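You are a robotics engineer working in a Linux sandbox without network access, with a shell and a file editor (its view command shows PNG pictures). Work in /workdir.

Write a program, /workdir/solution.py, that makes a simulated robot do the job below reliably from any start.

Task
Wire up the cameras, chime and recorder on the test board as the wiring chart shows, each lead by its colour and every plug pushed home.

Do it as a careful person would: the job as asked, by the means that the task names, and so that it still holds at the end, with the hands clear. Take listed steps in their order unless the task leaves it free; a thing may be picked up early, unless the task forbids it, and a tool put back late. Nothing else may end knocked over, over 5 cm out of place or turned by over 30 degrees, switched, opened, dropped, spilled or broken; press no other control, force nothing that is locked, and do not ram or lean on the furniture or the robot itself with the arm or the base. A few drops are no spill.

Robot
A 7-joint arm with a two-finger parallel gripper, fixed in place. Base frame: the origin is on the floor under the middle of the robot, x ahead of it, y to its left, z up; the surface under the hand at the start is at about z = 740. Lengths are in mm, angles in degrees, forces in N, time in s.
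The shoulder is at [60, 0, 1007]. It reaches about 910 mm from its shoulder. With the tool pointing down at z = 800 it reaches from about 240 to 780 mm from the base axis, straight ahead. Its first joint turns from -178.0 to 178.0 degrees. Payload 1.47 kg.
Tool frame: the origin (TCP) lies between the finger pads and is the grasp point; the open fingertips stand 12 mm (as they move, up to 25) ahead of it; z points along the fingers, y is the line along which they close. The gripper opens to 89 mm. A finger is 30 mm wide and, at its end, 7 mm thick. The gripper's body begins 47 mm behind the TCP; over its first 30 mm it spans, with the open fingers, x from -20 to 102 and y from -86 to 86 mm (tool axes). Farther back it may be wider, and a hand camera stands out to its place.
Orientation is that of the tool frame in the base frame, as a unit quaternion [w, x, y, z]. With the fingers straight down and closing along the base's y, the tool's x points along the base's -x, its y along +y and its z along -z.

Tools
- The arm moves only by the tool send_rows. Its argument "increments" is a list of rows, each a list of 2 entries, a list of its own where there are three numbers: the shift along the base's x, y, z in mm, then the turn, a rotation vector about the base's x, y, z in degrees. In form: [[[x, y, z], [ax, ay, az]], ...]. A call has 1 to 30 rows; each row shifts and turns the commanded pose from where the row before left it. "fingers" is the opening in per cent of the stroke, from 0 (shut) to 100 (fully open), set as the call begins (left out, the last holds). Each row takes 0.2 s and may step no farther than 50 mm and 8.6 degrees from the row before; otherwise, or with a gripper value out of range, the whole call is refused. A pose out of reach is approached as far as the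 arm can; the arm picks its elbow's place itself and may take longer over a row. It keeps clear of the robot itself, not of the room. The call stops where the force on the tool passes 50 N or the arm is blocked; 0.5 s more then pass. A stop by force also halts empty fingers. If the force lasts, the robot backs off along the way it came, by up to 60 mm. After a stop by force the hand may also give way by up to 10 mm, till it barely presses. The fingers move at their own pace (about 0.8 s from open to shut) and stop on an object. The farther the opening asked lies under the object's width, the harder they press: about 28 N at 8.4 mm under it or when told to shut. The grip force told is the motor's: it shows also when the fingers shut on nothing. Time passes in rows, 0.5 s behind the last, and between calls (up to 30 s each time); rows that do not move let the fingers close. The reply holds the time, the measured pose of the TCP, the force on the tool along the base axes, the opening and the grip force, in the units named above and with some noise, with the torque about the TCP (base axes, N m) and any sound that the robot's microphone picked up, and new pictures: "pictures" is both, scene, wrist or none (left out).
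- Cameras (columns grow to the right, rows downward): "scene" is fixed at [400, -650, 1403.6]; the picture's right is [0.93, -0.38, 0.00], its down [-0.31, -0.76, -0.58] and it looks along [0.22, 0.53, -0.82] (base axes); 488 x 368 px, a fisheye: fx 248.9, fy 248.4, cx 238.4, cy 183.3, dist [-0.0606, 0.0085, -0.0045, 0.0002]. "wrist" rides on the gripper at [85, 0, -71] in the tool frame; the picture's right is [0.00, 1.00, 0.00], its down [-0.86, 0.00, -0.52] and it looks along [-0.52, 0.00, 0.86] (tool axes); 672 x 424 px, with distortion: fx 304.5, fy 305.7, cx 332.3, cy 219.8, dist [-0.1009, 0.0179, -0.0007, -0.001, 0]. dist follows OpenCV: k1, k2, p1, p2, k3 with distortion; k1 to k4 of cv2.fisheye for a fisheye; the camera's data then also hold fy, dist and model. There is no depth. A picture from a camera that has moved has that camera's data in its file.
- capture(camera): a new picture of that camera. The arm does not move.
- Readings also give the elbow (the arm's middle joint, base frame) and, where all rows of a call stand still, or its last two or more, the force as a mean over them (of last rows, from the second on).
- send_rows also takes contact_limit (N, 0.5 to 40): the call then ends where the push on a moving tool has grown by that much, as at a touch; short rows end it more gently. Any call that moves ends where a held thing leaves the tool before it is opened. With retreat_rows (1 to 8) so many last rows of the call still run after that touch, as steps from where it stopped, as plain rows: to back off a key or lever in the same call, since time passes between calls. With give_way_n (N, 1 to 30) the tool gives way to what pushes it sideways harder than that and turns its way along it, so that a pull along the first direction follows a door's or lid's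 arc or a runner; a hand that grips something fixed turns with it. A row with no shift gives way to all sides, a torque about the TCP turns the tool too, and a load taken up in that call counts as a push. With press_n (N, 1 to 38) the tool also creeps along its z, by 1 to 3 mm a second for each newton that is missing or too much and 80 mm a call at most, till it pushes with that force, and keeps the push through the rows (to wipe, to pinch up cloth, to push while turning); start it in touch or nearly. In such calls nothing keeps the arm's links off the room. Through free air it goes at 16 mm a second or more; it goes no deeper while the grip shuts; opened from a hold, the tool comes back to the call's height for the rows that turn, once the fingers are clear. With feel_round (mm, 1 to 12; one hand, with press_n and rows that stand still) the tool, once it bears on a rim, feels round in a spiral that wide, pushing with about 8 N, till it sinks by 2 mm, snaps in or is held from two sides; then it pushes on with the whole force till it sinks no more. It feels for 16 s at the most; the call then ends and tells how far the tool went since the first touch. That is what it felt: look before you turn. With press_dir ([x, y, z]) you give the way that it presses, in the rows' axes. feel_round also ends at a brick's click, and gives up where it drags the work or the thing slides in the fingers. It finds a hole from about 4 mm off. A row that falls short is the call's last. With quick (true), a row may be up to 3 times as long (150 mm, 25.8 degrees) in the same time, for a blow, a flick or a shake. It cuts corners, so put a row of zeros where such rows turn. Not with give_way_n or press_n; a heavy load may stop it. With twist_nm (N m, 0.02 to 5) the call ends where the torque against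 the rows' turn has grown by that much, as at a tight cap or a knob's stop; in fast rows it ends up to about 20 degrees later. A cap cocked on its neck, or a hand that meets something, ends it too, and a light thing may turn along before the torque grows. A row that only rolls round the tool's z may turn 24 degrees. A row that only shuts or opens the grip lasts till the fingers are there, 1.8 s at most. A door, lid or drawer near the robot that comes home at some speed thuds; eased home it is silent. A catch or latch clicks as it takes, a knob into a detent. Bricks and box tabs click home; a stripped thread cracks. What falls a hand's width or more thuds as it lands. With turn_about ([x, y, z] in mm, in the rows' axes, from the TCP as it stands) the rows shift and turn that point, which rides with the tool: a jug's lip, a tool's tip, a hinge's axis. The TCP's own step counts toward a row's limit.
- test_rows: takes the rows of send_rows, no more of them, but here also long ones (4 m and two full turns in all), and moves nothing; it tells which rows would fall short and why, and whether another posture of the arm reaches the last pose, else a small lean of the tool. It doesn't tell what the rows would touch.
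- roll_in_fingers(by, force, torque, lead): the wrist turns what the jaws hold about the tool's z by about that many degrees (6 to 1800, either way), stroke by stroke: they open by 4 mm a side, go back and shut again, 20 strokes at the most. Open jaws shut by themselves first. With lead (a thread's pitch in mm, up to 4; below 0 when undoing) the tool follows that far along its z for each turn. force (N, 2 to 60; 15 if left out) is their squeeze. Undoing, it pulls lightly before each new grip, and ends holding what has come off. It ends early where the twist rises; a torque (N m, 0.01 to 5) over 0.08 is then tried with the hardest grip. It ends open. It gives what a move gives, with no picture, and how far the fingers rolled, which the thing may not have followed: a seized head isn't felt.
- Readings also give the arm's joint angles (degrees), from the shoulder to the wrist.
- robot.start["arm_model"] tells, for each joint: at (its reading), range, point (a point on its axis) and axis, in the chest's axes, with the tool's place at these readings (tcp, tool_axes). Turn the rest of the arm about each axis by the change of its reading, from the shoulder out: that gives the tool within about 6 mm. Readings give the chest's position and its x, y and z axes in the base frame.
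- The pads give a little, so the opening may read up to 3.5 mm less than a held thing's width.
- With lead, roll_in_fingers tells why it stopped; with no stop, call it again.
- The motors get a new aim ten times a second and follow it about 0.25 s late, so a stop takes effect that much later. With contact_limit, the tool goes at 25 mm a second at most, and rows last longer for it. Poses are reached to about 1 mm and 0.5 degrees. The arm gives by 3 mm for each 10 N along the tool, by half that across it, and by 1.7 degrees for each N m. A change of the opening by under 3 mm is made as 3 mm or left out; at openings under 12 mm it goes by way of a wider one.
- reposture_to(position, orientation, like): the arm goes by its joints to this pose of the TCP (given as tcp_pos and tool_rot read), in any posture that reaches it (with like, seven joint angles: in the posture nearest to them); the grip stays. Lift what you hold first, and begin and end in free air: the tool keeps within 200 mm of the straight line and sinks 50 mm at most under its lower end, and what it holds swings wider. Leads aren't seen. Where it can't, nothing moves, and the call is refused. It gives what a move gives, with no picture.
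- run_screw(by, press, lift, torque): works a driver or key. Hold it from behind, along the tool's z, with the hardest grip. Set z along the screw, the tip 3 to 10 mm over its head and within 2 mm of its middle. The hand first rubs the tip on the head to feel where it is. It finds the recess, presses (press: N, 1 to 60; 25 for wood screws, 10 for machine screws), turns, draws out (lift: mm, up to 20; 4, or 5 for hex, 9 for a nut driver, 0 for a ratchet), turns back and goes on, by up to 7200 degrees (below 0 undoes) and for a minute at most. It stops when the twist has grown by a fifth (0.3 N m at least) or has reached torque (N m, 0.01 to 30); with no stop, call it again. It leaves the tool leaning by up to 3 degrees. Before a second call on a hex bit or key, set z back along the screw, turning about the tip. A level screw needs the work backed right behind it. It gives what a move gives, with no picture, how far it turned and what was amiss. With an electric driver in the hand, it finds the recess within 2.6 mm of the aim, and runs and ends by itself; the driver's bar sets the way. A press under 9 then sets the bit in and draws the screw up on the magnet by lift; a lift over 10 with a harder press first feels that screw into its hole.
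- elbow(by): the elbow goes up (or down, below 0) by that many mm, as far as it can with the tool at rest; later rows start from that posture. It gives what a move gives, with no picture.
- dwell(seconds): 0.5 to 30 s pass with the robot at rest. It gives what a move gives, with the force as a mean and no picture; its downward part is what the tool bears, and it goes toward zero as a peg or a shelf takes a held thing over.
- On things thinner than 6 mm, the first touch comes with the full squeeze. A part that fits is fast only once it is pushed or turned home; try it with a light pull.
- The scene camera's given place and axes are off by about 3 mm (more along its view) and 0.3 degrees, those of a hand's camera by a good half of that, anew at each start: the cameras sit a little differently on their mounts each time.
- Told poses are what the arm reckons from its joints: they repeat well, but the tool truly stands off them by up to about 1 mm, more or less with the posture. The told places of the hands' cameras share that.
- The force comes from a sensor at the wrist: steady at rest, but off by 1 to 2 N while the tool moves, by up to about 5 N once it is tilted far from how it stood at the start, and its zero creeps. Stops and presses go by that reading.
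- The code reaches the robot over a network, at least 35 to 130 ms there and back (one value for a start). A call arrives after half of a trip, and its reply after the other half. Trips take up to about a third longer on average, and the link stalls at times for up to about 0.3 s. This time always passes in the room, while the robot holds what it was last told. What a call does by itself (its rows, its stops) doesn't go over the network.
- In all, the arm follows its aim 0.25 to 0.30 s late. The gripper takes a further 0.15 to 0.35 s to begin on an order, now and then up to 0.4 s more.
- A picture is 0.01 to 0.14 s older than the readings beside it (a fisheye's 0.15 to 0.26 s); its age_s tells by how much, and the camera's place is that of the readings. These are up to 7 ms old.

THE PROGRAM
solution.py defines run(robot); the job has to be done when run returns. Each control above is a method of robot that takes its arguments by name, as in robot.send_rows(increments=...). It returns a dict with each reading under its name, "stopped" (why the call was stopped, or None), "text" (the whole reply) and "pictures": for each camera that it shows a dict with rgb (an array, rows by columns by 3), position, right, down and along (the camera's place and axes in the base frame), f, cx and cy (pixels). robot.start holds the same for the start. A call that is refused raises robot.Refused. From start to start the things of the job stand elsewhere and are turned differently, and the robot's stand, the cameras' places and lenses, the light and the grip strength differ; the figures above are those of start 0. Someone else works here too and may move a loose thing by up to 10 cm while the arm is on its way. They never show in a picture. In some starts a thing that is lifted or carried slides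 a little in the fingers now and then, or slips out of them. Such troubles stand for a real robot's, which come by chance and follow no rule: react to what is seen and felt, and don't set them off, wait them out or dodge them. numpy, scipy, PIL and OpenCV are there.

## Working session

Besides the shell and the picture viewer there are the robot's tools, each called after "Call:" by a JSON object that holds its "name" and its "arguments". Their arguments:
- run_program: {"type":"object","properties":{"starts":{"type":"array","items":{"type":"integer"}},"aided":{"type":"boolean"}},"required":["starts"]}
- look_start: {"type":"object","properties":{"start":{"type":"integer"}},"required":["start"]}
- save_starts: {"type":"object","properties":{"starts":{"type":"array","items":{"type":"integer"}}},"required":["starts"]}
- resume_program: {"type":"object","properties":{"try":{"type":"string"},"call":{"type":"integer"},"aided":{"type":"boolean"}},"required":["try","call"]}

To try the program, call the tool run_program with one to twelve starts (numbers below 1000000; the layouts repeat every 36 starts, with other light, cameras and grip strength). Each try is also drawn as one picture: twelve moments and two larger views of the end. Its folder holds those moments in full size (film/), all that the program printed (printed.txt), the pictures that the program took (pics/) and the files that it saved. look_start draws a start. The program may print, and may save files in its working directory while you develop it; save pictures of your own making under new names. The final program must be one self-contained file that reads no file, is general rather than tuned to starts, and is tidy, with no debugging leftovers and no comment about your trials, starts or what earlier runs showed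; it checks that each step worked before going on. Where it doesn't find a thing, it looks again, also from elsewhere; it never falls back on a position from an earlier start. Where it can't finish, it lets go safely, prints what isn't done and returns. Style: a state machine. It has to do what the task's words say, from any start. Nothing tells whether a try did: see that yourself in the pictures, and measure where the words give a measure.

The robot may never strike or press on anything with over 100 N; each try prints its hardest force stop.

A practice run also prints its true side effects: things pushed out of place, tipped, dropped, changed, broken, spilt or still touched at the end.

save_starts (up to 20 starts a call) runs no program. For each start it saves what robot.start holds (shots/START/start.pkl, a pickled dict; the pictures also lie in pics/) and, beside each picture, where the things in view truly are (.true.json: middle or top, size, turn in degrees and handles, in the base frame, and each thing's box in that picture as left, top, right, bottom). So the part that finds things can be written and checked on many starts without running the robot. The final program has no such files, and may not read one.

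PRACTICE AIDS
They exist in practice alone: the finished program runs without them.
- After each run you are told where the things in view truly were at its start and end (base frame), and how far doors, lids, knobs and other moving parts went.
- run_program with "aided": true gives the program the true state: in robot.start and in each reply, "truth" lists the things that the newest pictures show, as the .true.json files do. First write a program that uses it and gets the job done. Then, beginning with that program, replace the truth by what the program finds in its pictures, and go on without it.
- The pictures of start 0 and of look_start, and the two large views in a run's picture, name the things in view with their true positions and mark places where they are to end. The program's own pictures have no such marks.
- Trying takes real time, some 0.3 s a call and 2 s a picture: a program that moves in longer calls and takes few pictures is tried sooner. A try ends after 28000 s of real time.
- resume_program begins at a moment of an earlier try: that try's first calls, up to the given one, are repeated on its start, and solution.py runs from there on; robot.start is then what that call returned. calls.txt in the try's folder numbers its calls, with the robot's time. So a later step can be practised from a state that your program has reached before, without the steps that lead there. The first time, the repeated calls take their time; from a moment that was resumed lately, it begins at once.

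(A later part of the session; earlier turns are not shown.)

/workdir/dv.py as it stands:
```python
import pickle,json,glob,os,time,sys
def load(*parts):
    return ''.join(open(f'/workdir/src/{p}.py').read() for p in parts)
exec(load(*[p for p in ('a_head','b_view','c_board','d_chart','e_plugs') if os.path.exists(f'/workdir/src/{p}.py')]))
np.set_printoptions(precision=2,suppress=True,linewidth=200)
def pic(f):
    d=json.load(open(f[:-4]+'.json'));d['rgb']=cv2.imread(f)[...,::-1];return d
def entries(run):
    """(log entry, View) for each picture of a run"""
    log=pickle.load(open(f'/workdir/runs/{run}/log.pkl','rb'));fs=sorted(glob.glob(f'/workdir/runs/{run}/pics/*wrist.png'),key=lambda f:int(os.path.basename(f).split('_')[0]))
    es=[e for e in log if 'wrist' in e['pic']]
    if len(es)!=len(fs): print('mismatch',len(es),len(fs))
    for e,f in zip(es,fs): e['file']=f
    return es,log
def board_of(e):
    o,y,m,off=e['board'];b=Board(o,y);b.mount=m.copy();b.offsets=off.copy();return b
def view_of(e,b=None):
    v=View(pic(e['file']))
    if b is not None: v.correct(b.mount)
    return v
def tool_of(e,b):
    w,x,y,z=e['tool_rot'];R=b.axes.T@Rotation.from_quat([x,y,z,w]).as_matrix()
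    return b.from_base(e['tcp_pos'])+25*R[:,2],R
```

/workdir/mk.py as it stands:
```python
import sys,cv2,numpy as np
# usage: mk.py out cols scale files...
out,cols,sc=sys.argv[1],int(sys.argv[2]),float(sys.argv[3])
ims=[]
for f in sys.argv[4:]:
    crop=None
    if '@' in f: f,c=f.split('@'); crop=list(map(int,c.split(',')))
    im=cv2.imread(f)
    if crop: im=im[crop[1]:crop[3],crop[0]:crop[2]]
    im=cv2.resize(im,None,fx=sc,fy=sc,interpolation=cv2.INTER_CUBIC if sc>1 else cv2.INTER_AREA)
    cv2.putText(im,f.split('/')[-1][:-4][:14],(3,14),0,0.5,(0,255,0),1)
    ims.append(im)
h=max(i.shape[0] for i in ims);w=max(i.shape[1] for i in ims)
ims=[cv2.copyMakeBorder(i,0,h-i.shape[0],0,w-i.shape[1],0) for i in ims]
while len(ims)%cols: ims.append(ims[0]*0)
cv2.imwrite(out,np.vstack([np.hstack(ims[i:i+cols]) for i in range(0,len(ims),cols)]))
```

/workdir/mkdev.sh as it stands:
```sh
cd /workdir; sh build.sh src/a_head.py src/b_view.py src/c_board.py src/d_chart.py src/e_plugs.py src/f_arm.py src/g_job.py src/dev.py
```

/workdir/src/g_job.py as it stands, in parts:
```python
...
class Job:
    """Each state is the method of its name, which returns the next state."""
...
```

Call:
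{"name": "run_program", "arguments": {"starts": [400,401,402,403,404,405,406,407,408,409,410,411]}}

```text
start 400: the program ran to its end; ended at 519 s after 234 calls; force stops 0; side effects: none; picture: runs/024_start400/film.png
truly, at the start (base frame, mm): black lead middle [366.0, 490.0, 750.0]; black usb plug middle [299.0, 585.0, 752.0], turned 45.0 degrees; black small usb plug middle [271.0, 557.0, 752.0], turned 45.0 degrees; white lead middle [309.0, 434.0, 750.0]; white usb plug middle [243.0, 529.0, 752.0], turned 45.0 degrees; white small usb plug middle [214.0, 500.0, 752.0], turned 45.0 degrees; red lead middle [514.0, 285.0, 750.0]; red usb plug middle [447.0, 380.0, 752.0], turned 45.0 degrees; red round plug middle [419.0, 352.0, 753.0], turned 45.0 degrees; blue lead middle [719.0, 137.0, 751.0]; blue network plug middle [650.0, 233.0, 754.0], turned 45.0 degrees; blue network plug middle [622.0, 205.0, 754.0], turned 45.0 degrees; yellow lead middle [662.0, 80.0, 751.0]; yellow network plug middle [594.0, 177.0, 754.0], turned 45.0 degrees; yellow network plug middle [565.0, 149.0, 754.0], turned 45.0 degrees
truly, at the end (base frame, mm): black lead middle [446.0, 501.0, 768.0]; black usb plug middle [557.0, 465.0, 786.0], turned -45.0 degrees; black small usb plug middle [386.0, 636.0, 786.0], turned -45.0 degrees; white lead middle [421.0, 445.0, 766.0]; white usb plug middle [531.0, 491.0, 786.0], turned -45.0 degrees; white small usb plug middle [460.0, 561.0, 786.0], turned -45.0 degrees; red lead middle [589.0, 325.0, 766.0]; red usb plug middle [584.0, 438.0, 786.0], turned -42.0 degrees; red round plug middle [640.0, 381.0, 786.0], turned -46.0 degrees; blue lead middle [753.0, 218.0, 765.0]; blue network plug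 middle [677.0, 349.0, 786.0], turned -45.0 degrees; blue network plug middle [835.0, 191.0, 786.0], turned -45.0 degrees; yellow lead middle [720.0, 203.0, 766.0]; yellow network plug middle [708.0, 318.0, 786.0], turned -45.0 degrees; yellow network plug middle [772.0, 255.0, 786.0], turned -45.0 degrees; test board middle [571.0, 382.0, 799.0], turned -45.0 degrees
truly, parts that move: light switch rocker turns from -7 (shut) to 7 (open) degrees: 7 at the start, 7 to 7 on the way, 7 at the end
All ten plugs are home.

start 401: the program ran to its end; ended at 491 s after 216 calls; force stops 0; side effects: none; picture: runs/024_start401/film.png
truly, at the start (base frame, mm): black lead middle [184.0, 543.0, 750.0]; red lead middle [328.0, 334.0, 750.0]; red usb plug middle [263.0, 431.0, 752.0], turned 44.0 degrees; red round plug middle [234.0, 403.0, 753.0], turned 44.0 degrees; blue lead middle [529.0, 182.0, 751.0]; blue network plug middle [463.0, 280.0, 754.0], turned 44.0 degrees; blue network plug middle [434.0, 252.0, 754.0], turned 44.0 degrees; yellow lead middle [471.0, 127.0, 751.0]; yellow network plug middle [405.0, 225.0, 754.0], turned 44.0 degrees; yellow network plug middle [376.0, 197.0, 754.0], turned 44.0 degrees
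truly, at the end (base frame, mm): black lead middle [259.0, 546.0, 767.0]; black usb plug middle [370.0, 511.0, 786.0], turned -45.0 degrees; black small usb plug middle [199.0, 681.0, 786.0], turned -44.0 degrees; white lead middle [234.0, 491.0, 766.0]; white usb plug middle [344.0, 537.0, 786.0], turned -45.0 degrees; white small usb plug middle [273.0, 607.0, 786.0], turned -45.0 degrees; red lead middle [402.0, 372.0, 766.0]; red usb plug middle [397.0, 484.0, 786.0], turned -44.0 degrees; red round plug middle [454.0, 427.0, 786.0], turned -45.0 degrees; blue lead middle [567.0, 266.0, 765.0]; blue network plug middle [490.0, 395.0, 786.0], turned -44.0 degrees; blue network plug middle [648.0, 237.0, 786.0], turned -45.0 degrees; yellow lead middle [534.0, 249.0, 766.0]; yellow network plug middle [521.0, 364.0, 786.0], turned -45.0 degrees; yellow network plug middle [585.0, 300.0, 786.0], turned -45.0 degrees; test board middle [383.0, 427.0, 799.0], turned -45.0 degrees
All ten plugs are home.

start 402: the program ran to its end; ended at 496 s after 217 calls; force stops 0; side effects: none; picture: runs/024_start402/film.png
truly, at the start (base frame, mm): black lead middle [338.0, 467.0, 750.0]; black usb plug middle [271.0, 561.0, 752.0], turned 45.0 degrees; black small usb plug middle [243.0, 533.0, 752.0], turned 45.0 degrees; white lead middle [282.0, 410.0, 750.0]; red lead middle [488.0, 262.0, 750.0]; red usb plug middle [421.0, 357.0, 752.0], turned 45.0 degrees; red round plug middle [392.0, 329.0, 753.0], turned 45.0 degrees; blue lead middle [693.0, 115.0, 751.0]; blue network plug middle [624.0, 211.0, 754.0], turned 45.0 degrees; blue network plug middle [596.0, 183.0, 754.0], turned 45.0 degrees; yellow lead middle [637.0, 58.0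, 751.0]; yellow network plug middle [568.0, 155.0, 754.0], turned 45.0 degrees; yellow network plug middle [540.0, 126.0, 754.0], turned 45.0 degrees; test board middle [518.0, 338.0, 799.0], turned -45.0 degrees
truly, at the end (base frame, mm): black lead middle [408.0, 469.0, 768.0]; black usb plug middle [518.0, 433.0, 786.0], turned -46.0 degrees; black small usb plug middle [347.0, 604.0, 786.0], turned -45.0 degrees; white lead middle [382.0, 413.0, 766.0]; white usb plug middle [492.0, 459.0, 786.0], turned -45.0 degrees; white small usb plug middle [421.0, 530.0, 786.0], turned -45.0 degrees; red lead middle [551.0, 293.0, 766.0]; red usb plug middle [545.0, 406.0, 786.0], turned -41.0 degrees; red round plug middle [601.0, 350.0, 786.0], turned -46.0 degrees; blue lead middle [715.0, 189.0, 765.0]; blue network plug middle [638.0, 318.0, 786.0], turned -45.0 degrees; blue network plug middle [796.0, 159.0, 786.0], turned -45.0 degrees; yellow lead middle [681.0, 171.0, 766.0]; yellow network plug middle [669.0, 286.0, 785.0], turned -45.0 degrees; yellow network plug middle [733.0, 223.0, 786.0], turned -45.0 degrees; test board middle [531.0, 350.0, 799.0], turned -45.0 degrees
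truly, parts that move: light switch rocker turns from -7 (shut) to 7 (open) degrees: 7 at the start, 7 to 7 on the way, 7 at the end
All ten plugs are home.

start 403: the program ran to its end; ended at 492 s after 214 calls; force stops 1, the hardest at 50 N; side effects: none; picture: runs/024_start403/film.png
truly, at the start (base frame, mm): black lead middle [225.0, 428.0, 750.0]; black usb plug middle [158.0, 523.0, 752.0], turned 45.0 degrees; white lead middle [168.0, 372.0, 750.0]; white usb plug middle [101.0, 467.0, 752.0], turned 45.0 degrees; white small usb plug middle [73.0, 439.0, 752.0], turned 45.0 degrees; red lead middle [372.0, 222.0, 750.0]; red usb plug middle [306.0, 317.0, 752.0], turned 45.0 degrees; red round plug middle [277.0, 289.0, 753.0], turned 45.0 degrees; blue lead middle [576.0, 73.0, 751.0]; blue network plug middle [508.0, 170.0, 754.0], turned 45.0 degrees; blue network plug middle [479.0, 142.0, 754.0], turned 45.0 degrees; yellow lead middle [518.0, 16.0, 751.0]; yellow network plug middle [451.0, 113.0, 754.0], turned 45.0 degrees; yellow network plug middle [422.0, 85.0, 754.0], turned 45.0 degrees; test board middle [403.0, 297.0, 799.0], turned -45.0 degrees
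truly, at the end (base frame, mm): black lead middle [301.0, 435.0, 768.0]; black usb plug middle [411.0, 399.0, 786.0], turned -45.0 degrees; black small usb plug middle [240.0, 569.0, 786.0], turned -45.0 degrees; white lead middle [275.0, 379.0, 766.0]; white usb plug middle [385.0, 425.0, 786.0], turned -45.0 degrees; white small usb plug middle [314.0, 495.0, 786.0], turned -45.0 degrees; red lead middle [443.0, 260.0, 767.0]; red usb plug middle [438.0, 372.0, 786.0], turned -44.0 degrees; red round plug middle [495.0, 315.0, 786.0], turned -45.0 degrees; blue lead middle [608.0, 154.0, 765.0]; blue network plug middle [531.0, 283.0, 786.0], turned -45.0 degrees; blue network plug middle [690.0, 125.0, 786.0], turned -45.0 degrees; yellow lead middle [575.0, 137.0, 767.0]; yellow network plug middle [562.0, 252.0, 786.0], turned -45.0 degrees; yellow network plug middle [626.0, 188.0, 786.0], turned -45.0 degrees; test board middle [425.0, 315.0, 799.0], turned -45.0 degrees
All ten plugs are home.

start 404: the program ran to its end; ended at 497 s after 219 calls; force stops 0; side effects: none; picture: runs/024_start404/film.png
truly, at the start (base frame, mm): black lead middle [195.0, 566.0, 750.0]; black usb plug middle [131.0, 663.0, 752.0], turned 43.0 degrees; black small usb plug middle [102.0, 635.0, 752.0], turned 43.0 degrees; white lead middle [137.0, 511.0, 750.0]; white usb plug middle [73.0, 608.0, 752.0], turned 43.0 degrees; white small usb plug middle [44.0, 580.0, 752.0], turned 43.0 degrees; red lead middle [338.0, 357.0, 750.0]; red usb plug middle [274.0, 454.0, 752.0], turned 43.0 degrees; red round plug middle [245.0, 427.0, 753.0], turned 43.0 degrees; blue lead middle [539.0, 204.0, 751.0]; blue network plug middle [473.0, 302.0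, 754.0], turned 43.0 degrees; blue network plug middle [444.0, 275.0, 754.0], turned 43.0 degrees; yellow lead middle [481.0, 149.0, 751.0]; yellow network plug middle [415.0, 247.0, 754.0], turned 43.0 degrees; yellow network plug middle [386.0, 220.0, 754.0], turned 43.0 degrees; test board middle [371.0, 432.0, 799.0], turned -47.0 degrees
truly, at the end (base frame, mm): black lead middle [255.0, 553.0, 768.0]; black usb plug middle [364.0, 516.0, 786.0], turned -45.0 degrees; black small usb plug middle [193.0, 687.0, 786.0], turned -45.0 degrees; white lead middle [228.0, 497.0, 766.0]; white usb plug middle [338.0, 542.0, 786.0], turned -45.0 degrees; white small usb plug middle [267.0, 613.0, 786.0], turned -45.0 degrees; red lead middle [396.0, 378.0, 766.0]; red usb plug middle [391.0, 490.0, 786.0], turned -44.0 degrees; red round plug middle [448.0, 433.0, 786.0], turned -45.0 degrees; blue lead middle [562.0, 272.0, 765.0]; blue network plug middle [484.0, 401.0, 786.0], turned -45.0 degrees; blue network plug middle [642.0, 242.0, 786.0], turned -45.0 degrees; yellow lead middle [527.0, 254.0, 766.0]; yellow network plug middle [515.0, 369.0, 786.0], turned -45.0 degrees; yellow network plug middle [578.0, 306.0, 786.0], turned -45.0 degrees; test board middle [378.0, 433.0, 799.0], turned -45.0 degrees
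truly, parts that move: light switch rocker turns from -7 (shut) to 7 (open) degrees: 7 at the start, 7 to 7 on the way, 7 at the end
All ten plugs are home.

start 405: the program ran to its end; ended at 482 s after 213 calls; force stops 0; side effects: none; picture: runs/024_start405/film.png
truly, at the start (base frame, mm): black lead middle [272.0, 490.0, 750.0]; black usb plug middle [208.0, 587.0, 752.0], turned 43.0 degrees; black small usb plug middle [179.0, 560.0, 752.0], turned 43.0 degrees; white lead middle [213.0, 435.0, 750.0]; white usb plug middle [150.0, 533.0, 752.0], turned 43.0 degrees; white small usb plug middle [120.0, 505.0, 752.0], turned 43.0 degrees; red lead middle [412.0, 279.0, 750.0]; red usb plug middle [349.0, 377.0, 752.0], turned 43.0 degrees; red round plug middle [320.0, 350.0, 753.0], turned 43.0 degrees; blue lead middle [611.0, 124.0, 751.0]; blue network plug middle [546.0, 223.0, 754.0], turned 43.0 degrees; blue network plug middle [517.0, 196.0, 754.0], turned 43.0 degrees; yellow lead middle [552.0, 69.0, 751.0]; yellow network plug middle [488.0, 168.0, 754.0], turned 43.0 degrees; yellow network plug middle [458.0, 141.0, 754.0], turned 43.0 degrees
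truly, at the end (base frame, mm): black lead middle [331.0, 475.0, 768.0]; black usb plug middle [442.0, 439.0, 786.0], turned -45.0 degrees; black small usb plug middle [271.0, 610.0, 786.0], turned -45.0 degrees; white lead middle [305.0, 419.0, 766.0]; white usb plug middle [416.0, 465.0, 786.0], turned -45.0 degrees; white small usb plug middle [345.0, 535.0, 786.0], turned -45.0 degrees; red lead middle [474.0, 301.0, 766.0]; red usb plug middle [468.0, 413.0, 786.0], turned -45.0 degrees; red round plug middle [525.0, 355.0, 785.0], turned -46.0 degrees; blue lead middle [639.0, 194.0, 765.0]; blue network plug middle [562.0, 323.0, 786.0], turned -45.0 degrees; blue network plug middle [720.0, 165.0, 786.0], turned -45.0 degrees; yellow lead middle [605.0, 176.0, 766.0]; yellow network plug middle [593.0, 292.0, 786.0], turned -45.0 degrees; yellow network plug middle [656.0, 228.0, 786.0], turned -45.0 degrees; test board middle [455.0, 356.0, 799.0], turned -45.0 degrees
All ten plugs are home.

start 406: the program ran to its end; ended at 495 s after 217 calls; force stops 0; side effects: none; picture: runs/024_start406/film.png
truly, at the start (base frame, mm): black lead middle [288.0, 510.0, 750.0]; white lead middle [231.0, 454.0, 750.0]; red lead middle [434.0, 302.0, 750.0]; red usb plug middle [368.0, 399.0, 752.0], turned 44.0 degrees; red round plug middle [339.0, 371.0, 753.0], turned 44.0 degrees; blue lead middle [636.0, 152.0, 751.0]; blue network plug middle [569.0, 249.0, 754.0], turned 44.0 degrees; blue network plug middle [540.0, 221.0, 754.0], turned 44.0 degrees; yellow lead middle [579.0, 96.0, 751.0]; yellow network plug middle [512.0, 194.0, 754.0], turned 44.0 degrees; yellow network plug middle [483.0, 166.0, 754.0], turned 44.0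 degrees
truly, at the end (base frame, mm): black lead middle [367.0, 514.0, 768.0]; black usb plug middle [474.0, 477.0, 786.0], turned -46.0 degrees; black small usb plug middle [303.0, 648.0, 786.0], turned -44.0 degrees; white lead middle [338.0, 457.0, 766.0]; white usb plug middle [448.0, 503.0, 786.0], turned -45.0 degrees; white small usb plug middle [377.0, 574.0, 786.0], turned -45.0 degrees; red lead middle [506.0, 337.0, 766.0]; red usb plug middle [501.0, 450.0, 786.0], turned -42.0 degrees; red round plug middle [558.0, 394.0, 786.0], turned -46.0 degrees; blue lead middle [671.0, 232.0, 765.0]; blue network plug middle [594.0, 361.0, 786.0], turned -44.0 degrees; blue network plug middle [753.0, 203.0, 786.0], turned -45.0 degrees; yellow lead middle [638.0, 215.0, 766.0]; yellow network plug middle [625.0, 330.0, 786.0], turned -45.0 degrees; yellow network plug middle [689.0, 267.0, 786.0], turned -45.0 degrees; test board middle [488.0, 394.0, 799.0], turned -45.0 degrees
All ten plugs are home.

start 407: the program ran to its end; ended at 506 s after 222 calls; force stops 0; side effects: none; picture: runs/024_start407/film.png
truly, at the start (base frame, mm): black lead middle [230.0, 527.0, 750.0]; white lead middle [173.0, 471.0, 750.0]; red lead middle [377.0, 321.0, 750.0]; red usb plug middle [311.0, 416.0, 752.0], turned 45.0 degrees; red round plug middle [282.0, 388.0, 753.0], turned 45.0 degrees; blue lead middle [580.0, 171.0, 751.0]; blue network plug middle [512.0, 268.0, 754.0], turned 45.0 degrees; blue network plug middle [484.0, 240.0, 754.0], turned 45.0 degrees; yellow lead middle [523.0, 115.0, 751.0]; yellow network plug middle [455.0, 212.0, 754.0], turned 45.0 degrees; yellow network plug middle [427.0, 184.0, 754.0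], turned 45.0 degrees
truly, at the end (base frame, mm): black lead middle [288.0, 518.0, 768.0]; black usb plug middle [399.0, 482.0, 786.0], turned -45.0 degrees; black small usb plug middle [228.0, 653.0, 786.0], turned -45.0 degrees; white lead middle [262.0, 462.0, 766.0]; white usb plug middle [373.0, 508.0, 786.0], turned -45.0 degrees; white small usb plug middle [302.0, 578.0, 786.0], turned -45.0 degrees; red lead middle [431.0, 344.0, 767.0]; red usb plug middle [425.0, 456.0, 786.0], turned -45.0 degrees; red round plug middle [483.0, 399.0, 786.0], turned -45.0 degrees; blue lead middle [595.0, 236.0, 765.0]; blue network plug middle [518.0, 366.0, 786.0], turned -45.0 degrees; blue network plug middle [677.0, 208.0, 786.0], turned -45.0 degrees; yellow lead middle [562.0, 219.0, 766.0]; yellow network plug middle [550.0, 335.0, 785.0], turned -45.0 degrees; yellow network plug middle [613.0, 272.0, 786.0], turned -45.0 degrees; test board middle [412.0, 399.0, 799.0], turned -45.0 degrees
All ten plugs are home.

start 408: the program ran to its end; ended at 1953 s after 1046 calls; force stops 0; side effects: none; picture: runs/024_start408/film.png
truly, at the start (base frame, mm): black lead middle [307.0, 507.0, 750.0]; black usb plug middle [237.0, 600.0, 752.0], turned 47.0 degrees; black small usb plug middle [210.0, 571.0, 752.0], turned 47.0 degrees; white lead middle [252.0, 449.0, 750.0]; white usb plug middle [182.0, 542.0, 752.0], turned 47.0 degrees; white small usb plug middle [155.0, 513.0, 752.0], turned 47.0 degrees; red lead middle [460.0, 306.0, 750.0]; red usb plug middle [391.0, 399.0, 752.0], turned 47.0 degrees; red round plug middle [364.0, 370.0, 753.0], turned 47.0 degrees; blue lead middle [669.0, 164.0, 751.0]; blue network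 plug middle [598.0, 259.0, 754.0], turned 47.0 degrees; blue network plug middle [571.0, 229.0, 754.0], turned 47.0 degrees; yellow lead middle [614.0, 106.0, 751.0]; yellow network plug middle [543.0, 200.0, 754.0], turned 47.0 degrees; yellow network plug middle [516.0, 171.0, 754.0], turned 47.0 degrees
truly, at the end (base frame, mm): black lead middle [309.0, 510.0, 750.0]; black usb plug middle [239.0, 603.0, 752.0], turned 46.0 degrees; black small usb plug middle [212.0, 574.0, 752.0], turned 46.0 degrees; white lead middle [253.0, 452.0, 750.0]; white usb plug middle [184.0, 545.0, 752.0], turned 46.0 degrees; white small usb plug middle [157.0, 516.0, 752.0], turned 46.0 degrees; red lead middle [510.0, 330.0, 767.0]; red usb plug middle [502.0, 442.0, 786.0], turned -44.0 degrees; red round plug middle [561.0, 386.0, 786.0], turned -44.0 degrees; blue lead middle [670.0, 165.0, 751.0]; blue network plug middle [599.0, 260.0, 754.0], turned 46.0 degrees; blue network plug middle [572.0, 231.0, 754.0], turned 46.0 degrees; yellow lead middle [615.0, 107.0, 751.0]; yellow network plug middle [544.0, 202.0, 754.0], turned 46.0 degrees; yellow network plug middle [517.0, 174.0, 754.0], turned 46.0 degrees; test board middle [491.0, 385.0, 799.0], turned -44.0 degrees
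Not done: no plug is home in peephole camera, chime, charger A, charger B, recorder CAM A, recorder CAM B, turret camera, bullet camera

start 409: the program ran to its end; ended at 513 s after 223 calls; force stops 0; side effects: none; picture: runs/024_start409/film.png
truly, at the start (base frame, mm): black lead middle [305.0, 582.0, 750.0]; black usb plug middle [241.0, 679.0, 752.0], turned 43.0 degrees; black small usb plug middle [212.0, 651.0, 752.0], turned 43.0 degrees; white lead middle [247.0, 527.0, 750.0]; white usb plug middle [182.0, 624.0, 752.0], turned 43.0 degrees; white small usb plug middle [154.0, 596.0, 752.0], turned 43.0 degrees; red lead middle [447.0, 373.0, 750.0]; red usb plug middle [383.0, 470.0, 752.0], turned 43.0 degrees; red round plug middle [354.0, 442.0, 753.0], turned 43.0 degrees; blue lead middle [647.0, 219.0, 751.0]; blue network plug middle [582.0, 317.0, 754.0], turned 43.0 degrees; blue network plug middle [553.0, 290.0, 754.0], turned 43.0 degrees; yellow lead middle [589.0, 164.0, 751.0]; yellow network plug middle [523.0, 263.0, 754.0], turned 43.0 degrees; yellow network plug middle [494.0, 235.0, 754.0], turned 43.0 degrees
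truly, at the end (base frame, mm): black lead middle [373.0, 576.0, 768.0]; black usb plug middle [483.0, 539.0, 786.0], turned -45.0 degrees; black small usb plug middle [311.0, 710.0, 786.0], turned -45.0 degrees; white lead middle [346.0, 520.0, 766.0]; white usb plug middle [456.0, 565.0, 786.0], turned -46.0 degrees; white small usb plug middle [386.0, 636.0, 786.0], turned -45.0 degrees; red lead middle [515.0, 400.0, 766.0]; red usb plug middle [509.0, 512.0, 786.0], turned -43.0 degrees; red round plug middle [566.0, 456.0, 786.0], turned -46.0 degrees; blue lead middle [679.0, 293.0, 765.0]; blue network plug middle [602.0, 423.0, 786.0], turned -45.0 degrees; blue network plug middle [761.0, 266.0, 786.0], turned -45.0 degrees; yellow lead middle [645.0, 277.0, 766.0]; yellow network plug middle [633.0, 393.0, 786.0], turned -45.0 degrees; yellow network plug middle [697.0, 329.0, 786.0], turned -45.0 degrees; test board middle [496.0, 456.0, 799.0], turned -45.0 degrees
All ten plugs are home.

start 410: the program ran to its end; ended at 490 s after 214 calls; force stops 0; side effects: none; picture: runs/024_start410/film.png
truly, at the start (base frame, mm): black lead middle [334.0, 476.0, 750.0]; black usb plug middle [270.0, 573.0, 752.0], turned 43.0 degrees; black small usb plug middle [241.0, 545.0, 752.0], turned 43.0 degrees; white lead middle [275.0, 421.0, 750.0]; white usb plug middle [211.0, 518.0, 752.0], turned 43.0 degrees; white small usb plug middle [182.0, 490.0, 752.0], turned 43.0 degrees; red lead middle [476.0, 266.0, 750.0]; red usb plug middle [412.0, 363.0, 752.0], turned 43.0 degrees; red round plug middle [382.0, 336.0, 753.0], turned 43.0 degrees; blue lead middle [676.0, 112.0, 751.0]; blue network plug middle [610.0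, 211.0, 754.0], turned 43.0 degrees; blue network plug middle [581.0, 183.0, 754.0], turned 43.0 degrees; yellow lead middle [617.0, 57.0, 751.0]; yellow network plug middle [552.0, 156.0, 754.0], turned 43.0 degrees; yellow network plug middle [523.0, 128.0, 754.0], turned 43.0 degrees
truly, at the end (base frame, mm): black lead middle [405.0, 472.0, 768.0]; black usb plug middle [515.0, 436.0, 786.0], turned -46.0 degrees; black small usb plug middle [344.0, 607.0, 786.0], turned -45.0 degrees; white lead middle [379.0, 416.0, 767.0]; white usb plug middle [489.0, 462.0, 786.0], turned -45.0 degrees; white small usb plug middle [418.0, 533.0, 786.0], turned -45.0 degrees; red lead middle [548.0, 296.0, 766.0]; red usb plug middle [542.0, 409.0, 786.0], turned -41.0 degrees; red round plug middle [599.0, 352.0, 786.0], turned -46.0 degrees; blue lead middle [712.0, 190.0, 765.0]; blue network plug middle [635.0, 320.0, 786.0], turned -44.0 degrees; blue network plug middle [793.0, 162.0, 786.0], turned -45.0 degrees; yellow lead middle [679.0, 173.0, 766.0]; yellow network plug middle [666.0, 289.0, 786.0], turned -45.0 degrees; yellow network plug middle [730.0, 226.0, 786.0], turned -45.0 degrees; test board middle [529.0, 353.0, 799.0], turned -45.0 degrees
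All ten plugs are home.

start 411: the program ran to its end; ended at 518 s after 221 calls; force stops 0; side effects: none; picture: runs/024_start411/film.png
truly, at the start (base frame, mm): black lead middle [208.0, 541.0, 750.0]; white lead middle [150.0, 486.0, 750.0]; red lead middle [351.0, 332.0, 750.0]; red usb plug middle [286.0, 428.0, 752.0], turned 44.0 degrees; red round plug middle [257.0, 401.0, 753.0], turned 44.0 degrees; blue lead middle [551.0, 179.0, 751.0]; blue network plug middle [486.0, 277.0, 754.0], turned 44.0 degrees; blue network plug middle [457.0, 249.0, 754.0], turned 44.0 degrees; yellow lead middle [493.0, 124.0, 751.0]; yellow network plug middle [428.0, 222.0, 754.0], turned 44.0 degrees; yellow network plug middle [399.0, 194.0, 754.0], turned 44.0 degrees; test board middle [383.0, 407.0, 799.0], turned -46.0 degrees
truly, at the end (base frame, mm): black lead middle [275.0, 535.0, 768.0]; black usb plug middle [383.0, 498.0, 786.0], turned -45.0 degrees; black small usb plug middle [212.0, 669.0, 786.0], turned -44.0 degrees; white lead middle [246.0, 478.0, 766.0]; white usb plug middle [357.0, 524.0, 786.0], turned -45.0 degrees; white small usb plug middle [286.0, 595.0, 786.0], turned -45.0 degrees; red lead middle [414.0, 359.0, 767.0]; red usb plug middle [409.0, 472.0, 786.0], turned -45.0 degrees; red round plug middle [466.0, 414.0, 786.0], turned -46.0 degrees; blue lead middle [579.0, 252.0, 765.0]; blue network plug middle [502.0, 382.0, 786.0], turned -45.0 degrees; blue network plug middle [661.0, 224.0, 786.0], turned -45.0 degrees; yellow lead middle [546.0, 236.0, 766.0]; yellow network plug middle [534.0, 351.0, 786.0], turned -45.0 degrees; yellow network plug middle [597.0, 288.0, 786.0], turned -45.0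 degrees; test board middle [396.0, 415.0, 799.0], turned -45.0 degrees
All ten plugs are home.
```

```bash
cd /workdir; ls runs/024_start408 runs/024_start408/pics | head -40; ls runs/024_start408/pics | wc -l; head -c 2500 runs/024_start408/calls.txt; cat runs/024_start408/printed.txt | head
```

```text
runs/024_start408:
calls.txt
film
film.png
pics
printed.txt
solution.py

runs/024_start408/pics:
000_scene.json
000_scene.png
000_wrist.json
000_wrist.png
001_wrist.json
001_wrist.png
002_wrist.json
002_wrist.png
004_wrist.json
004_wrist.png
005_wrist.json
005_wrist.png
023_wrist.json
023_wrist.png
024_wrist.json
024_wrist.png
031_wrist.json
031_wrist.png
032_wrist.json
032_wrist.png
033_wrist.json
033_wrist.png
039_wrist.json
039_wrist.png
040_wrist.json
040_wrist.png
042_wrist.json
042_wrist.png
043_wrist.json
043_wrist.png
044_wrist.json
576
1 4.6 s send_rows
2 9.4 s send_rows
3 13.8 s send_rows
4 16.2 s send_rows
5 20.7 s send_rows
6 23.3 s send_rows
7 25.5 s send_rows
8 26.7 s send_rows
9 30.2 s send_rows
10 32.5 s send_rows
11 34.8 s send_rows
12 36.0 s send_rows
13 39.9 s send_rows
14 40.7 s send_rows
15 41.5 s send_rows
16 42.7 s send_rows
17 45.0 s send_rows
18 49.4 s send_rows
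19 52.8 s send_rows
20 53.8 s send_rows
21 55.9 s send_rows
22 56.8 s send_rows
23 57.6 s send_rows
24 60.9 s send_rows
25 62.9 s send_rows
26 66.8 s send_rows
27 69.1 s send_rows
28 70.1 s send_rows
29 73.4 s send_rows
30 75.4 s send_rows
31 77.6 s send_rows
32 78.7 s send_rows
33 84.4 s send_rows
34 90.2 s send_rows
35 100.6 s send_rows
36 107.1 s send_rows
37 113.8 s send_rows
38 120.2 s send_rows
39 126.2 s send_rows
40 132.5 s send_rows
41 142.6 s send_rows
42 148.7 s send_rows
43 156.4 s send_rows
44 163.2 s send_rows
45 164.8 s test_rows
46 164.9 s test_rows
47 165.0 s test_rows
48 165.1 s test_rows
49 165.2 s test_rows
50 165.3 s test_rows
51 165.4 s test_rows
52 166.2 s send_rows
53 167.0 s send_rows
54 167.9 s send_rows
55 171.4 s send_rows
56 172.3 s send_rows
57 173.7 s send_rows
58 175.9 s send_rows
59 179.0 s send_rows
60 180.2 s send_rows
61 181.6 s send_rows
62 183.9 s send_rows
63 185.9 s send_rows
64 192.8 s send_rows
65 198.4 s send_rows
66 209.8 s send_rows
67 217.8 s send_rows
68 225.1 s send_rows
69 230.4 s send_rows
70 236.1 s send_rows
71 241.8 s send_rows
72 250.8 s send_rows
73 256.5 s send_rows
74 263.3 s send_rows
75 268.4 s send_rows
76 269.6 s test_rows
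77 269.7 s test_rows
78 269.8 s test_rows
79 269.9 s test_rows
80 270.0 s test_rows
81 270.1 s test_rows
82 270.9 s send_rows
83 271.8 s send_rows
84 272.6 s send_rows
85 276.0 s send_rows
86 277.3 s send_rows
87 278.6 s send_rows
88 280.9 s send_rows
89 283.9 s send_rows
90 284.7 s send_rows
91 286.3 s send_rows
92 288.3 s send_rows
93 290.4 s send_rows
94 295.8 s send_rows
95 302.4 s send_rows
96 311.9 s send_rows
97 317.4 s send_rows
98 322.8 s send_rows
99 327.7 s send_rows
100 332.8 s send_rows
101 338.6 s send_rows
102 348.1 s send_rows
103 353.4 s send_rows
104 361.7 s send_rows
105 367.5 s send_rows
106 368.6 s test_rows
107 368.7 s test_rows
108 368.8 s test_rows
109 368.9 s test_rows
110 369.0 s test_rows
111 369.0 s test_rows
112 369.1 s test_rows
113 370.0 s send_rows
114 370.8 s send_rows
115 371.6 s send_rows
116 375.2 s send_rows
117 376.0 s send_rows
118 377.4 s send_rows
119 379.7 s send_rows
120 382.8 s send_rows
121 Not done: no plug is home in peephole camera, chime, charger A, charger B, recorder CAM A, recorder CAM B, turret camera, bullet camera
```

View /workdir/runs/024_start408/film.png

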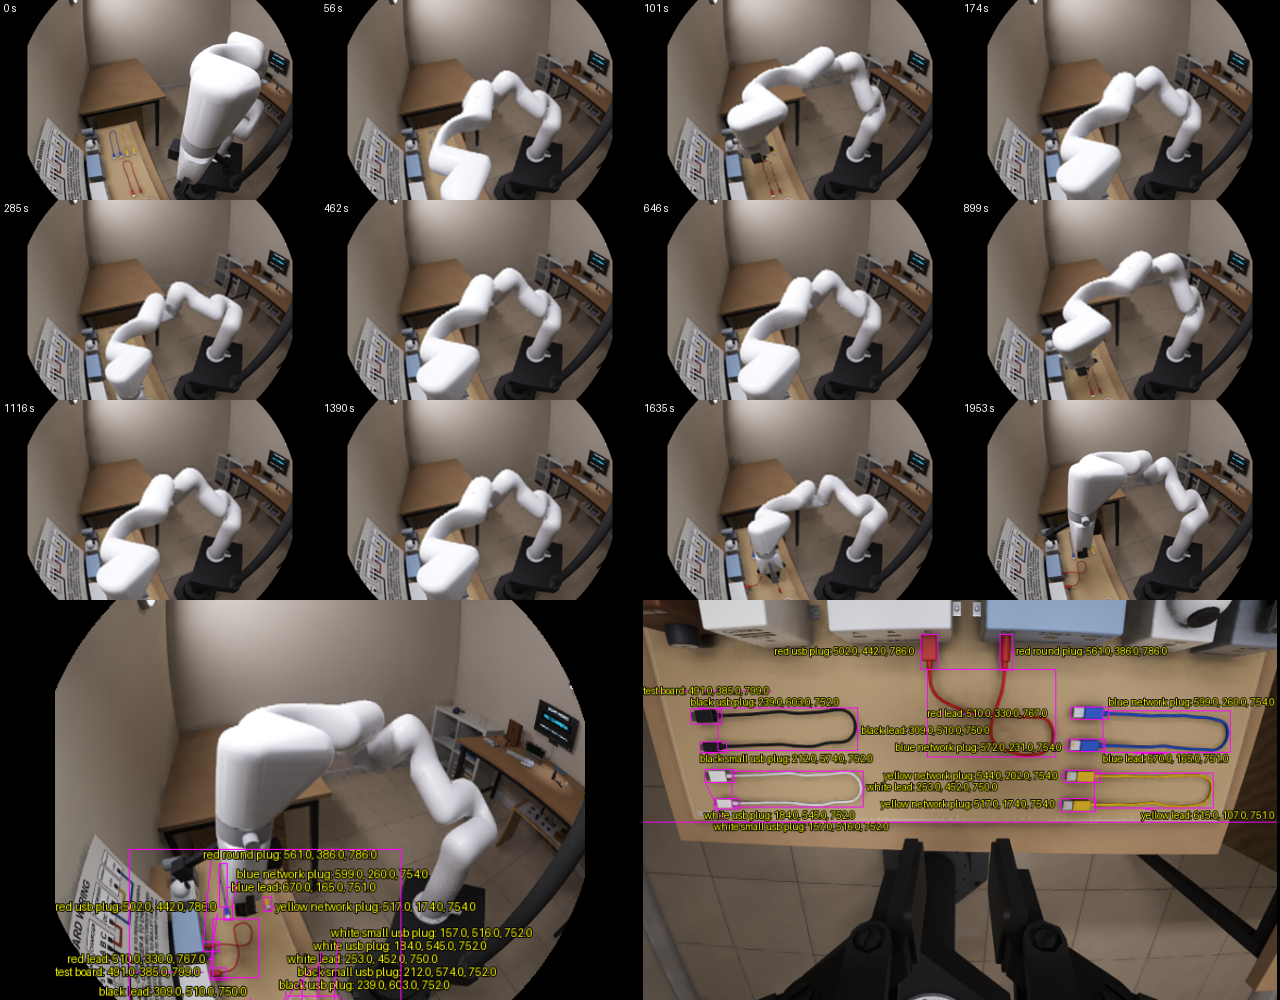

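```bash
cd /workdir; cat sh.py; ls runs/024_start408/pics | grep png | head -40 | tr '\n' ' '; cat runs/024_start408/pics/044_wrist.json; diff <(head -64 runs/024_start408/calls.txt) <(head -64 runs/024_start409/calls.txt) -y -W 60 | head -70
```

```text
"""sh.py RUN n n n ... : montage of the wrist pictures of these call numbers"""
import sys,subprocess
from dv import *
run=sys.argv[1];es,log=entries(run);d={e['n']:e['file'] for e in es}
cols=int(os.environ.get('C',2));sc=os.environ.get('S','1');crop=os.environ.get('X','')
subprocess.run(['python','mk.py','tmp/a.png',str(cols),sc]+[d[int(n)]+(('@'+crop) if crop else '') for n in sys.argv[2:]])
000_scene.png 000_wrist.png 001_wrist.png 002_wrist.png 004_wrist.png 005_wrist.png 023_wrist.png 024_wrist.png 031_wrist.png 032_wrist.png 033_wrist.png 039_wrist.png 040_wrist.png 042_wrist.png 043_wrist.png 044_wrist.png 046_wrist.png 048_wrist.png 050_wrist.png 052_wrist.png 054_wrist.png 056_wrist.png 057_wrist.png 059_wrist.png 061_wrist.png 062_wrist.png 064_wrist.png 083_wrist.png 084_wrist.png 086_wrist.png 087_wrist.png 088_wrist.png 090_wrist.png 092_wrist.png 093_wrist.png 095_wrist.png 096_wrist.png 097_wrist.png 099_wrist.png 100_wrist.png {"position": [300.1, 479.4, 1028.3], "right": [0.691, 0.7229, 0.0004], "down": [0.6835, -0.6535, 0.3252], "along": [0.2353, -0.2244, -0.9456], "f": 304.5, "cx": 332.3, "cy": 219.8, "fy": 305.7, "dist": [-0.1009, 0.0179, -0.0007, -0.001, 0], "model": "radial", "age_s": 0.034}1 4.6 s send_rows	     |	1 4.1 s send_rows
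2 9.4 s send_rows	     |	2 8.0 s send_rows
3 13.8 s send_rows	     |	3 11.9 s send_rows
4 16.2 s send_rows	     |	4 14.8 s send_rows
5 20.7 s send_rows	     |	5 20.0 s send_rows
6 23.3 s send_rows	     |	6 22.7 s send_rows
7 25.5 s send_rows	     |	7 25.0 s send_rows
8 26.7 s send_rows	     |	8 26.2 s send_rows
9 30.2 s send_rows	     |	9 29.7 s send_rows
10 32.5 s send_rows	     |	10 32.8 s send_rows
11 34.8 s send_rows	     |	11 35.0 s send_rows
12 36.0 s send_rows	     |	12 36.4 s send_rows
13 39.9 s send_rows	     |	13 41.3 s send_rows
14 40.7 s send_rows	     |	14 43.7 s send_rows
15 41.5 s send_rows	     |	15 45.9 s send_rows
16 42.7 s send_rows	     |	16 47.3 s send_rows
17 45.0 s send_rows	     |	17 50.1 s send_rows
18 49.4 s send_rows	     |	18 54.4 s send_rows
19 52.8 s send_rows	     |	19 59.1 s send_rows
20 53.8 s send_rows	     |	20 62.2 s send_rows
21 55.9 s send_rows	     |	21 64.4 s send_rows
22 56.8 s send_rows	     |	22 65.5 s send_rows
23 57.6 s send_rows	     |	23 68.8 s send_rows
24 60.9 s send_rows	     |	24 71.0 s send_rows
25 62.9 s send_rows	     |	25 73.2 s send_rows
26 66.8 s send_rows	     |	26 76.8 s send_rows
27 69.1 s send_rows	     |	27 79.0 s send_rows
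28 70.1 s send_rows	     |	28 80.0 s send_rows
29 73.4 s send_rows	     |	29 83.2 s send_rows
30 75.4 s send_rows	     |	30 85.4 s send_rows
31 77.6 s send_rows	     |	31 87.8 s send_rows
32 78.7 s send_rows	     |	32 90.2 s send_rows
33 84.4 s send_rows	     |	33 95.5 s send_rows
34 90.2 s send_rows	     |	34 102.2 s send_rows
35 100.6 s send_rows	     |	35 112.0 s send_rows
36 107.1 s send_rows	     |	36 118.2 s send_rows
37 113.8 s send_rows	     |	37 124.5 s send_rows
38 120.2 s send_rows	     |	38 135.9 s send_rows
39 126.2 s send_rows	     |	39 137.4 s test_rows
40 132.5 s send_rows	     |	40 138.6 s send_rows
41 142.6 s send_rows	     |	41 141.1 s send_rows
42 148.7 s send_rows	     |	42 143.6 s send_rows
43 156.4 s send_rows	     |	43 145.3 s send_rows
44 163.2 s send_rows	     |	44 146.9 s send_rows
45 164.8 s test_rows	     |	45 150.1 s send_rows
46 164.9 s test_rows	     |	46 153.7 s send_rows
47 165.0 s test_rows	     |	47 155.3 s send_rows
48 165.1 s test_rows	     |	48 157.0 s send_rows
49 165.2 s test_rows	     |	49 158.6 s send_rows
50 165.3 s test_rows	     |	50 160.2 s send_rows
51 165.4 s test_rows	     |	51 161.9 s send_rows
52 166.2 s send_rows	     |	52 164.8 s send_rows
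53 167.0 s send_rows	     |	53 165.8 s send_rows
54 167.9 s send_rows	     |	54 167.0 s send_rows
55 171.4 s send_rows	     |	55 170.7 s send_rows
56 172.3 s send_rows	     |	56 173.3 s send_rows
57 173.7 s send_rows	     |	57 174.7 s test_rows
58 175.9 s send_rows	     |	58 174.8 s test_rows
59 179.0 s send_rows	     |	59 174.9 s test_rows
60 180.2 s send_rows	     |	60 174.9 s test_rows
61 181.6 s send_rows	     |	61 176.0 s send_rows
62 183.9 s send_rows	     |	62 178.6 s send_rows
63 185.9 s send_rows	     |	63 181.4 s send_rows
64 192.8 s send_rows	     |	64 182.8 s send_rows
```

```bash
cd /workdir; grep -v -E '^[0-9]+ [0-9.]+ s (send_rows|test_rows)$' runs/024_start403/calls.txt | head; cat runs/024_start403/printed.txt; python mk.py tmp/a.png 3 0.6 runs/024_start408/pics/{000,001,002,004,005,023,024,031,032,033,039,040}_wrist.png; cat > src/variants.py <<'E'
class DevJob(Job):
    def search(self):
        if self.robot.n > 66: raise SystemError('enough')
        return Job.search(self)
E
sh mkdev.sh
```

```text
All ten plugs are home.
```

Call:
{"name": "run_program", "arguments": {"starts": [408], "aided": true}}

```text
start 408: the program ran to its end; ended at 210 s after 68 calls; force stops 0; side effects: none; picture: runs/025_start408/film.png
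truly, at the start (base frame, mm): black lead middle [307.0, 507.0, 750.0]; black usb plug middle [237.0, 600.0, 752.0], turned 47.0 degrees; black small usb plug middle [210.0, 571.0, 752.0], turned 47.0 degrees; white lead middle [252.0, 449.0, 750.0]; white usb plug middle [182.0, 542.0, 752.0], turned 47.0 degrees; white small usb plug middle [155.0, 513.0, 752.0], turned 47.0 degrees; red lead middle [460.0, 306.0, 750.0]; red usb plug middle [391.0, 399.0, 752.0], turned 47.0 degrees; red round plug middle [364.0, 370.0, 753.0], turned 47.0 degrees; blue lead middle [669.0, 164.0, 751.0]; blue network plug middle [598.0, 259.0, 754.0], turned 47.0 degrees; blue network plug middle [571.0, 229.0, 754.0], turned 47.0 degrees; yellow lead middle [614.0, 106.0, 751.0]; yellow network plug middle [543.0, 200.0, 754.0], turned 47.0 degrees; yellow network plug middle [516.0, 171.0, 754.0], turned 47.0 degrees
truly, at the end (base frame, mm): black lead middle [308.0, 509.0, 750.0]; black usb plug middle [238.0, 602.0, 752.0], turned 47.0 degrees; black small usb plug middle [211.0, 573.0, 752.0], turned 47.0 degrees; white lead middle [253.0, 451.0, 750.0]; white usb plug middle [183.0, 544.0, 752.0], turned 47.0 degrees; white small usb plug middle [156.0, 515.0, 752.0], turned 47.0 degrees; red lead middle [462.0, 308.0, 750.0]; red usb plug middle [393.0, 401.0, 752.0], turned 47.0 degrees; red round plug middle [365.0, 372.0, 754.0], turned 47.0 degrees; blue lead middle [670.0, 165.0, 751.0]; blue network plug middle [600.0, 260.0, 754.0], turned 47.0 degrees; blue network plug middle [572.0, 231.0, 754.0], turned 47.0 degrees; yellow lead middle [615.0, 107.0, 751.0]; yellow network plug middle [545.0, 202.0, 754.0], turned 47.0 degrees; yellow network plug middle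 [517.0, 173.0, 754.0], turned 47.0 degrees; test board middle [490.0, 384.0, 799.0], turned -43.0 degrees
un()
         ~~~~~~~^^
  File "solution.py", line 649, in run
    state = getattr(self, state.name.lower())()
  File "solution.py", line 1050, in f
    t = time.process_time(); nxt = inner(self)
                                   ~~~~~^^^^^^
  File "<string>", line 3, in search
SystemError: enough

wired 0 {'find_board': 1, 'hover': 3, 'grasp': 1, 'lay_down': 0, 'reseat': 0, 'resight': 0, 'recover': 0}
```

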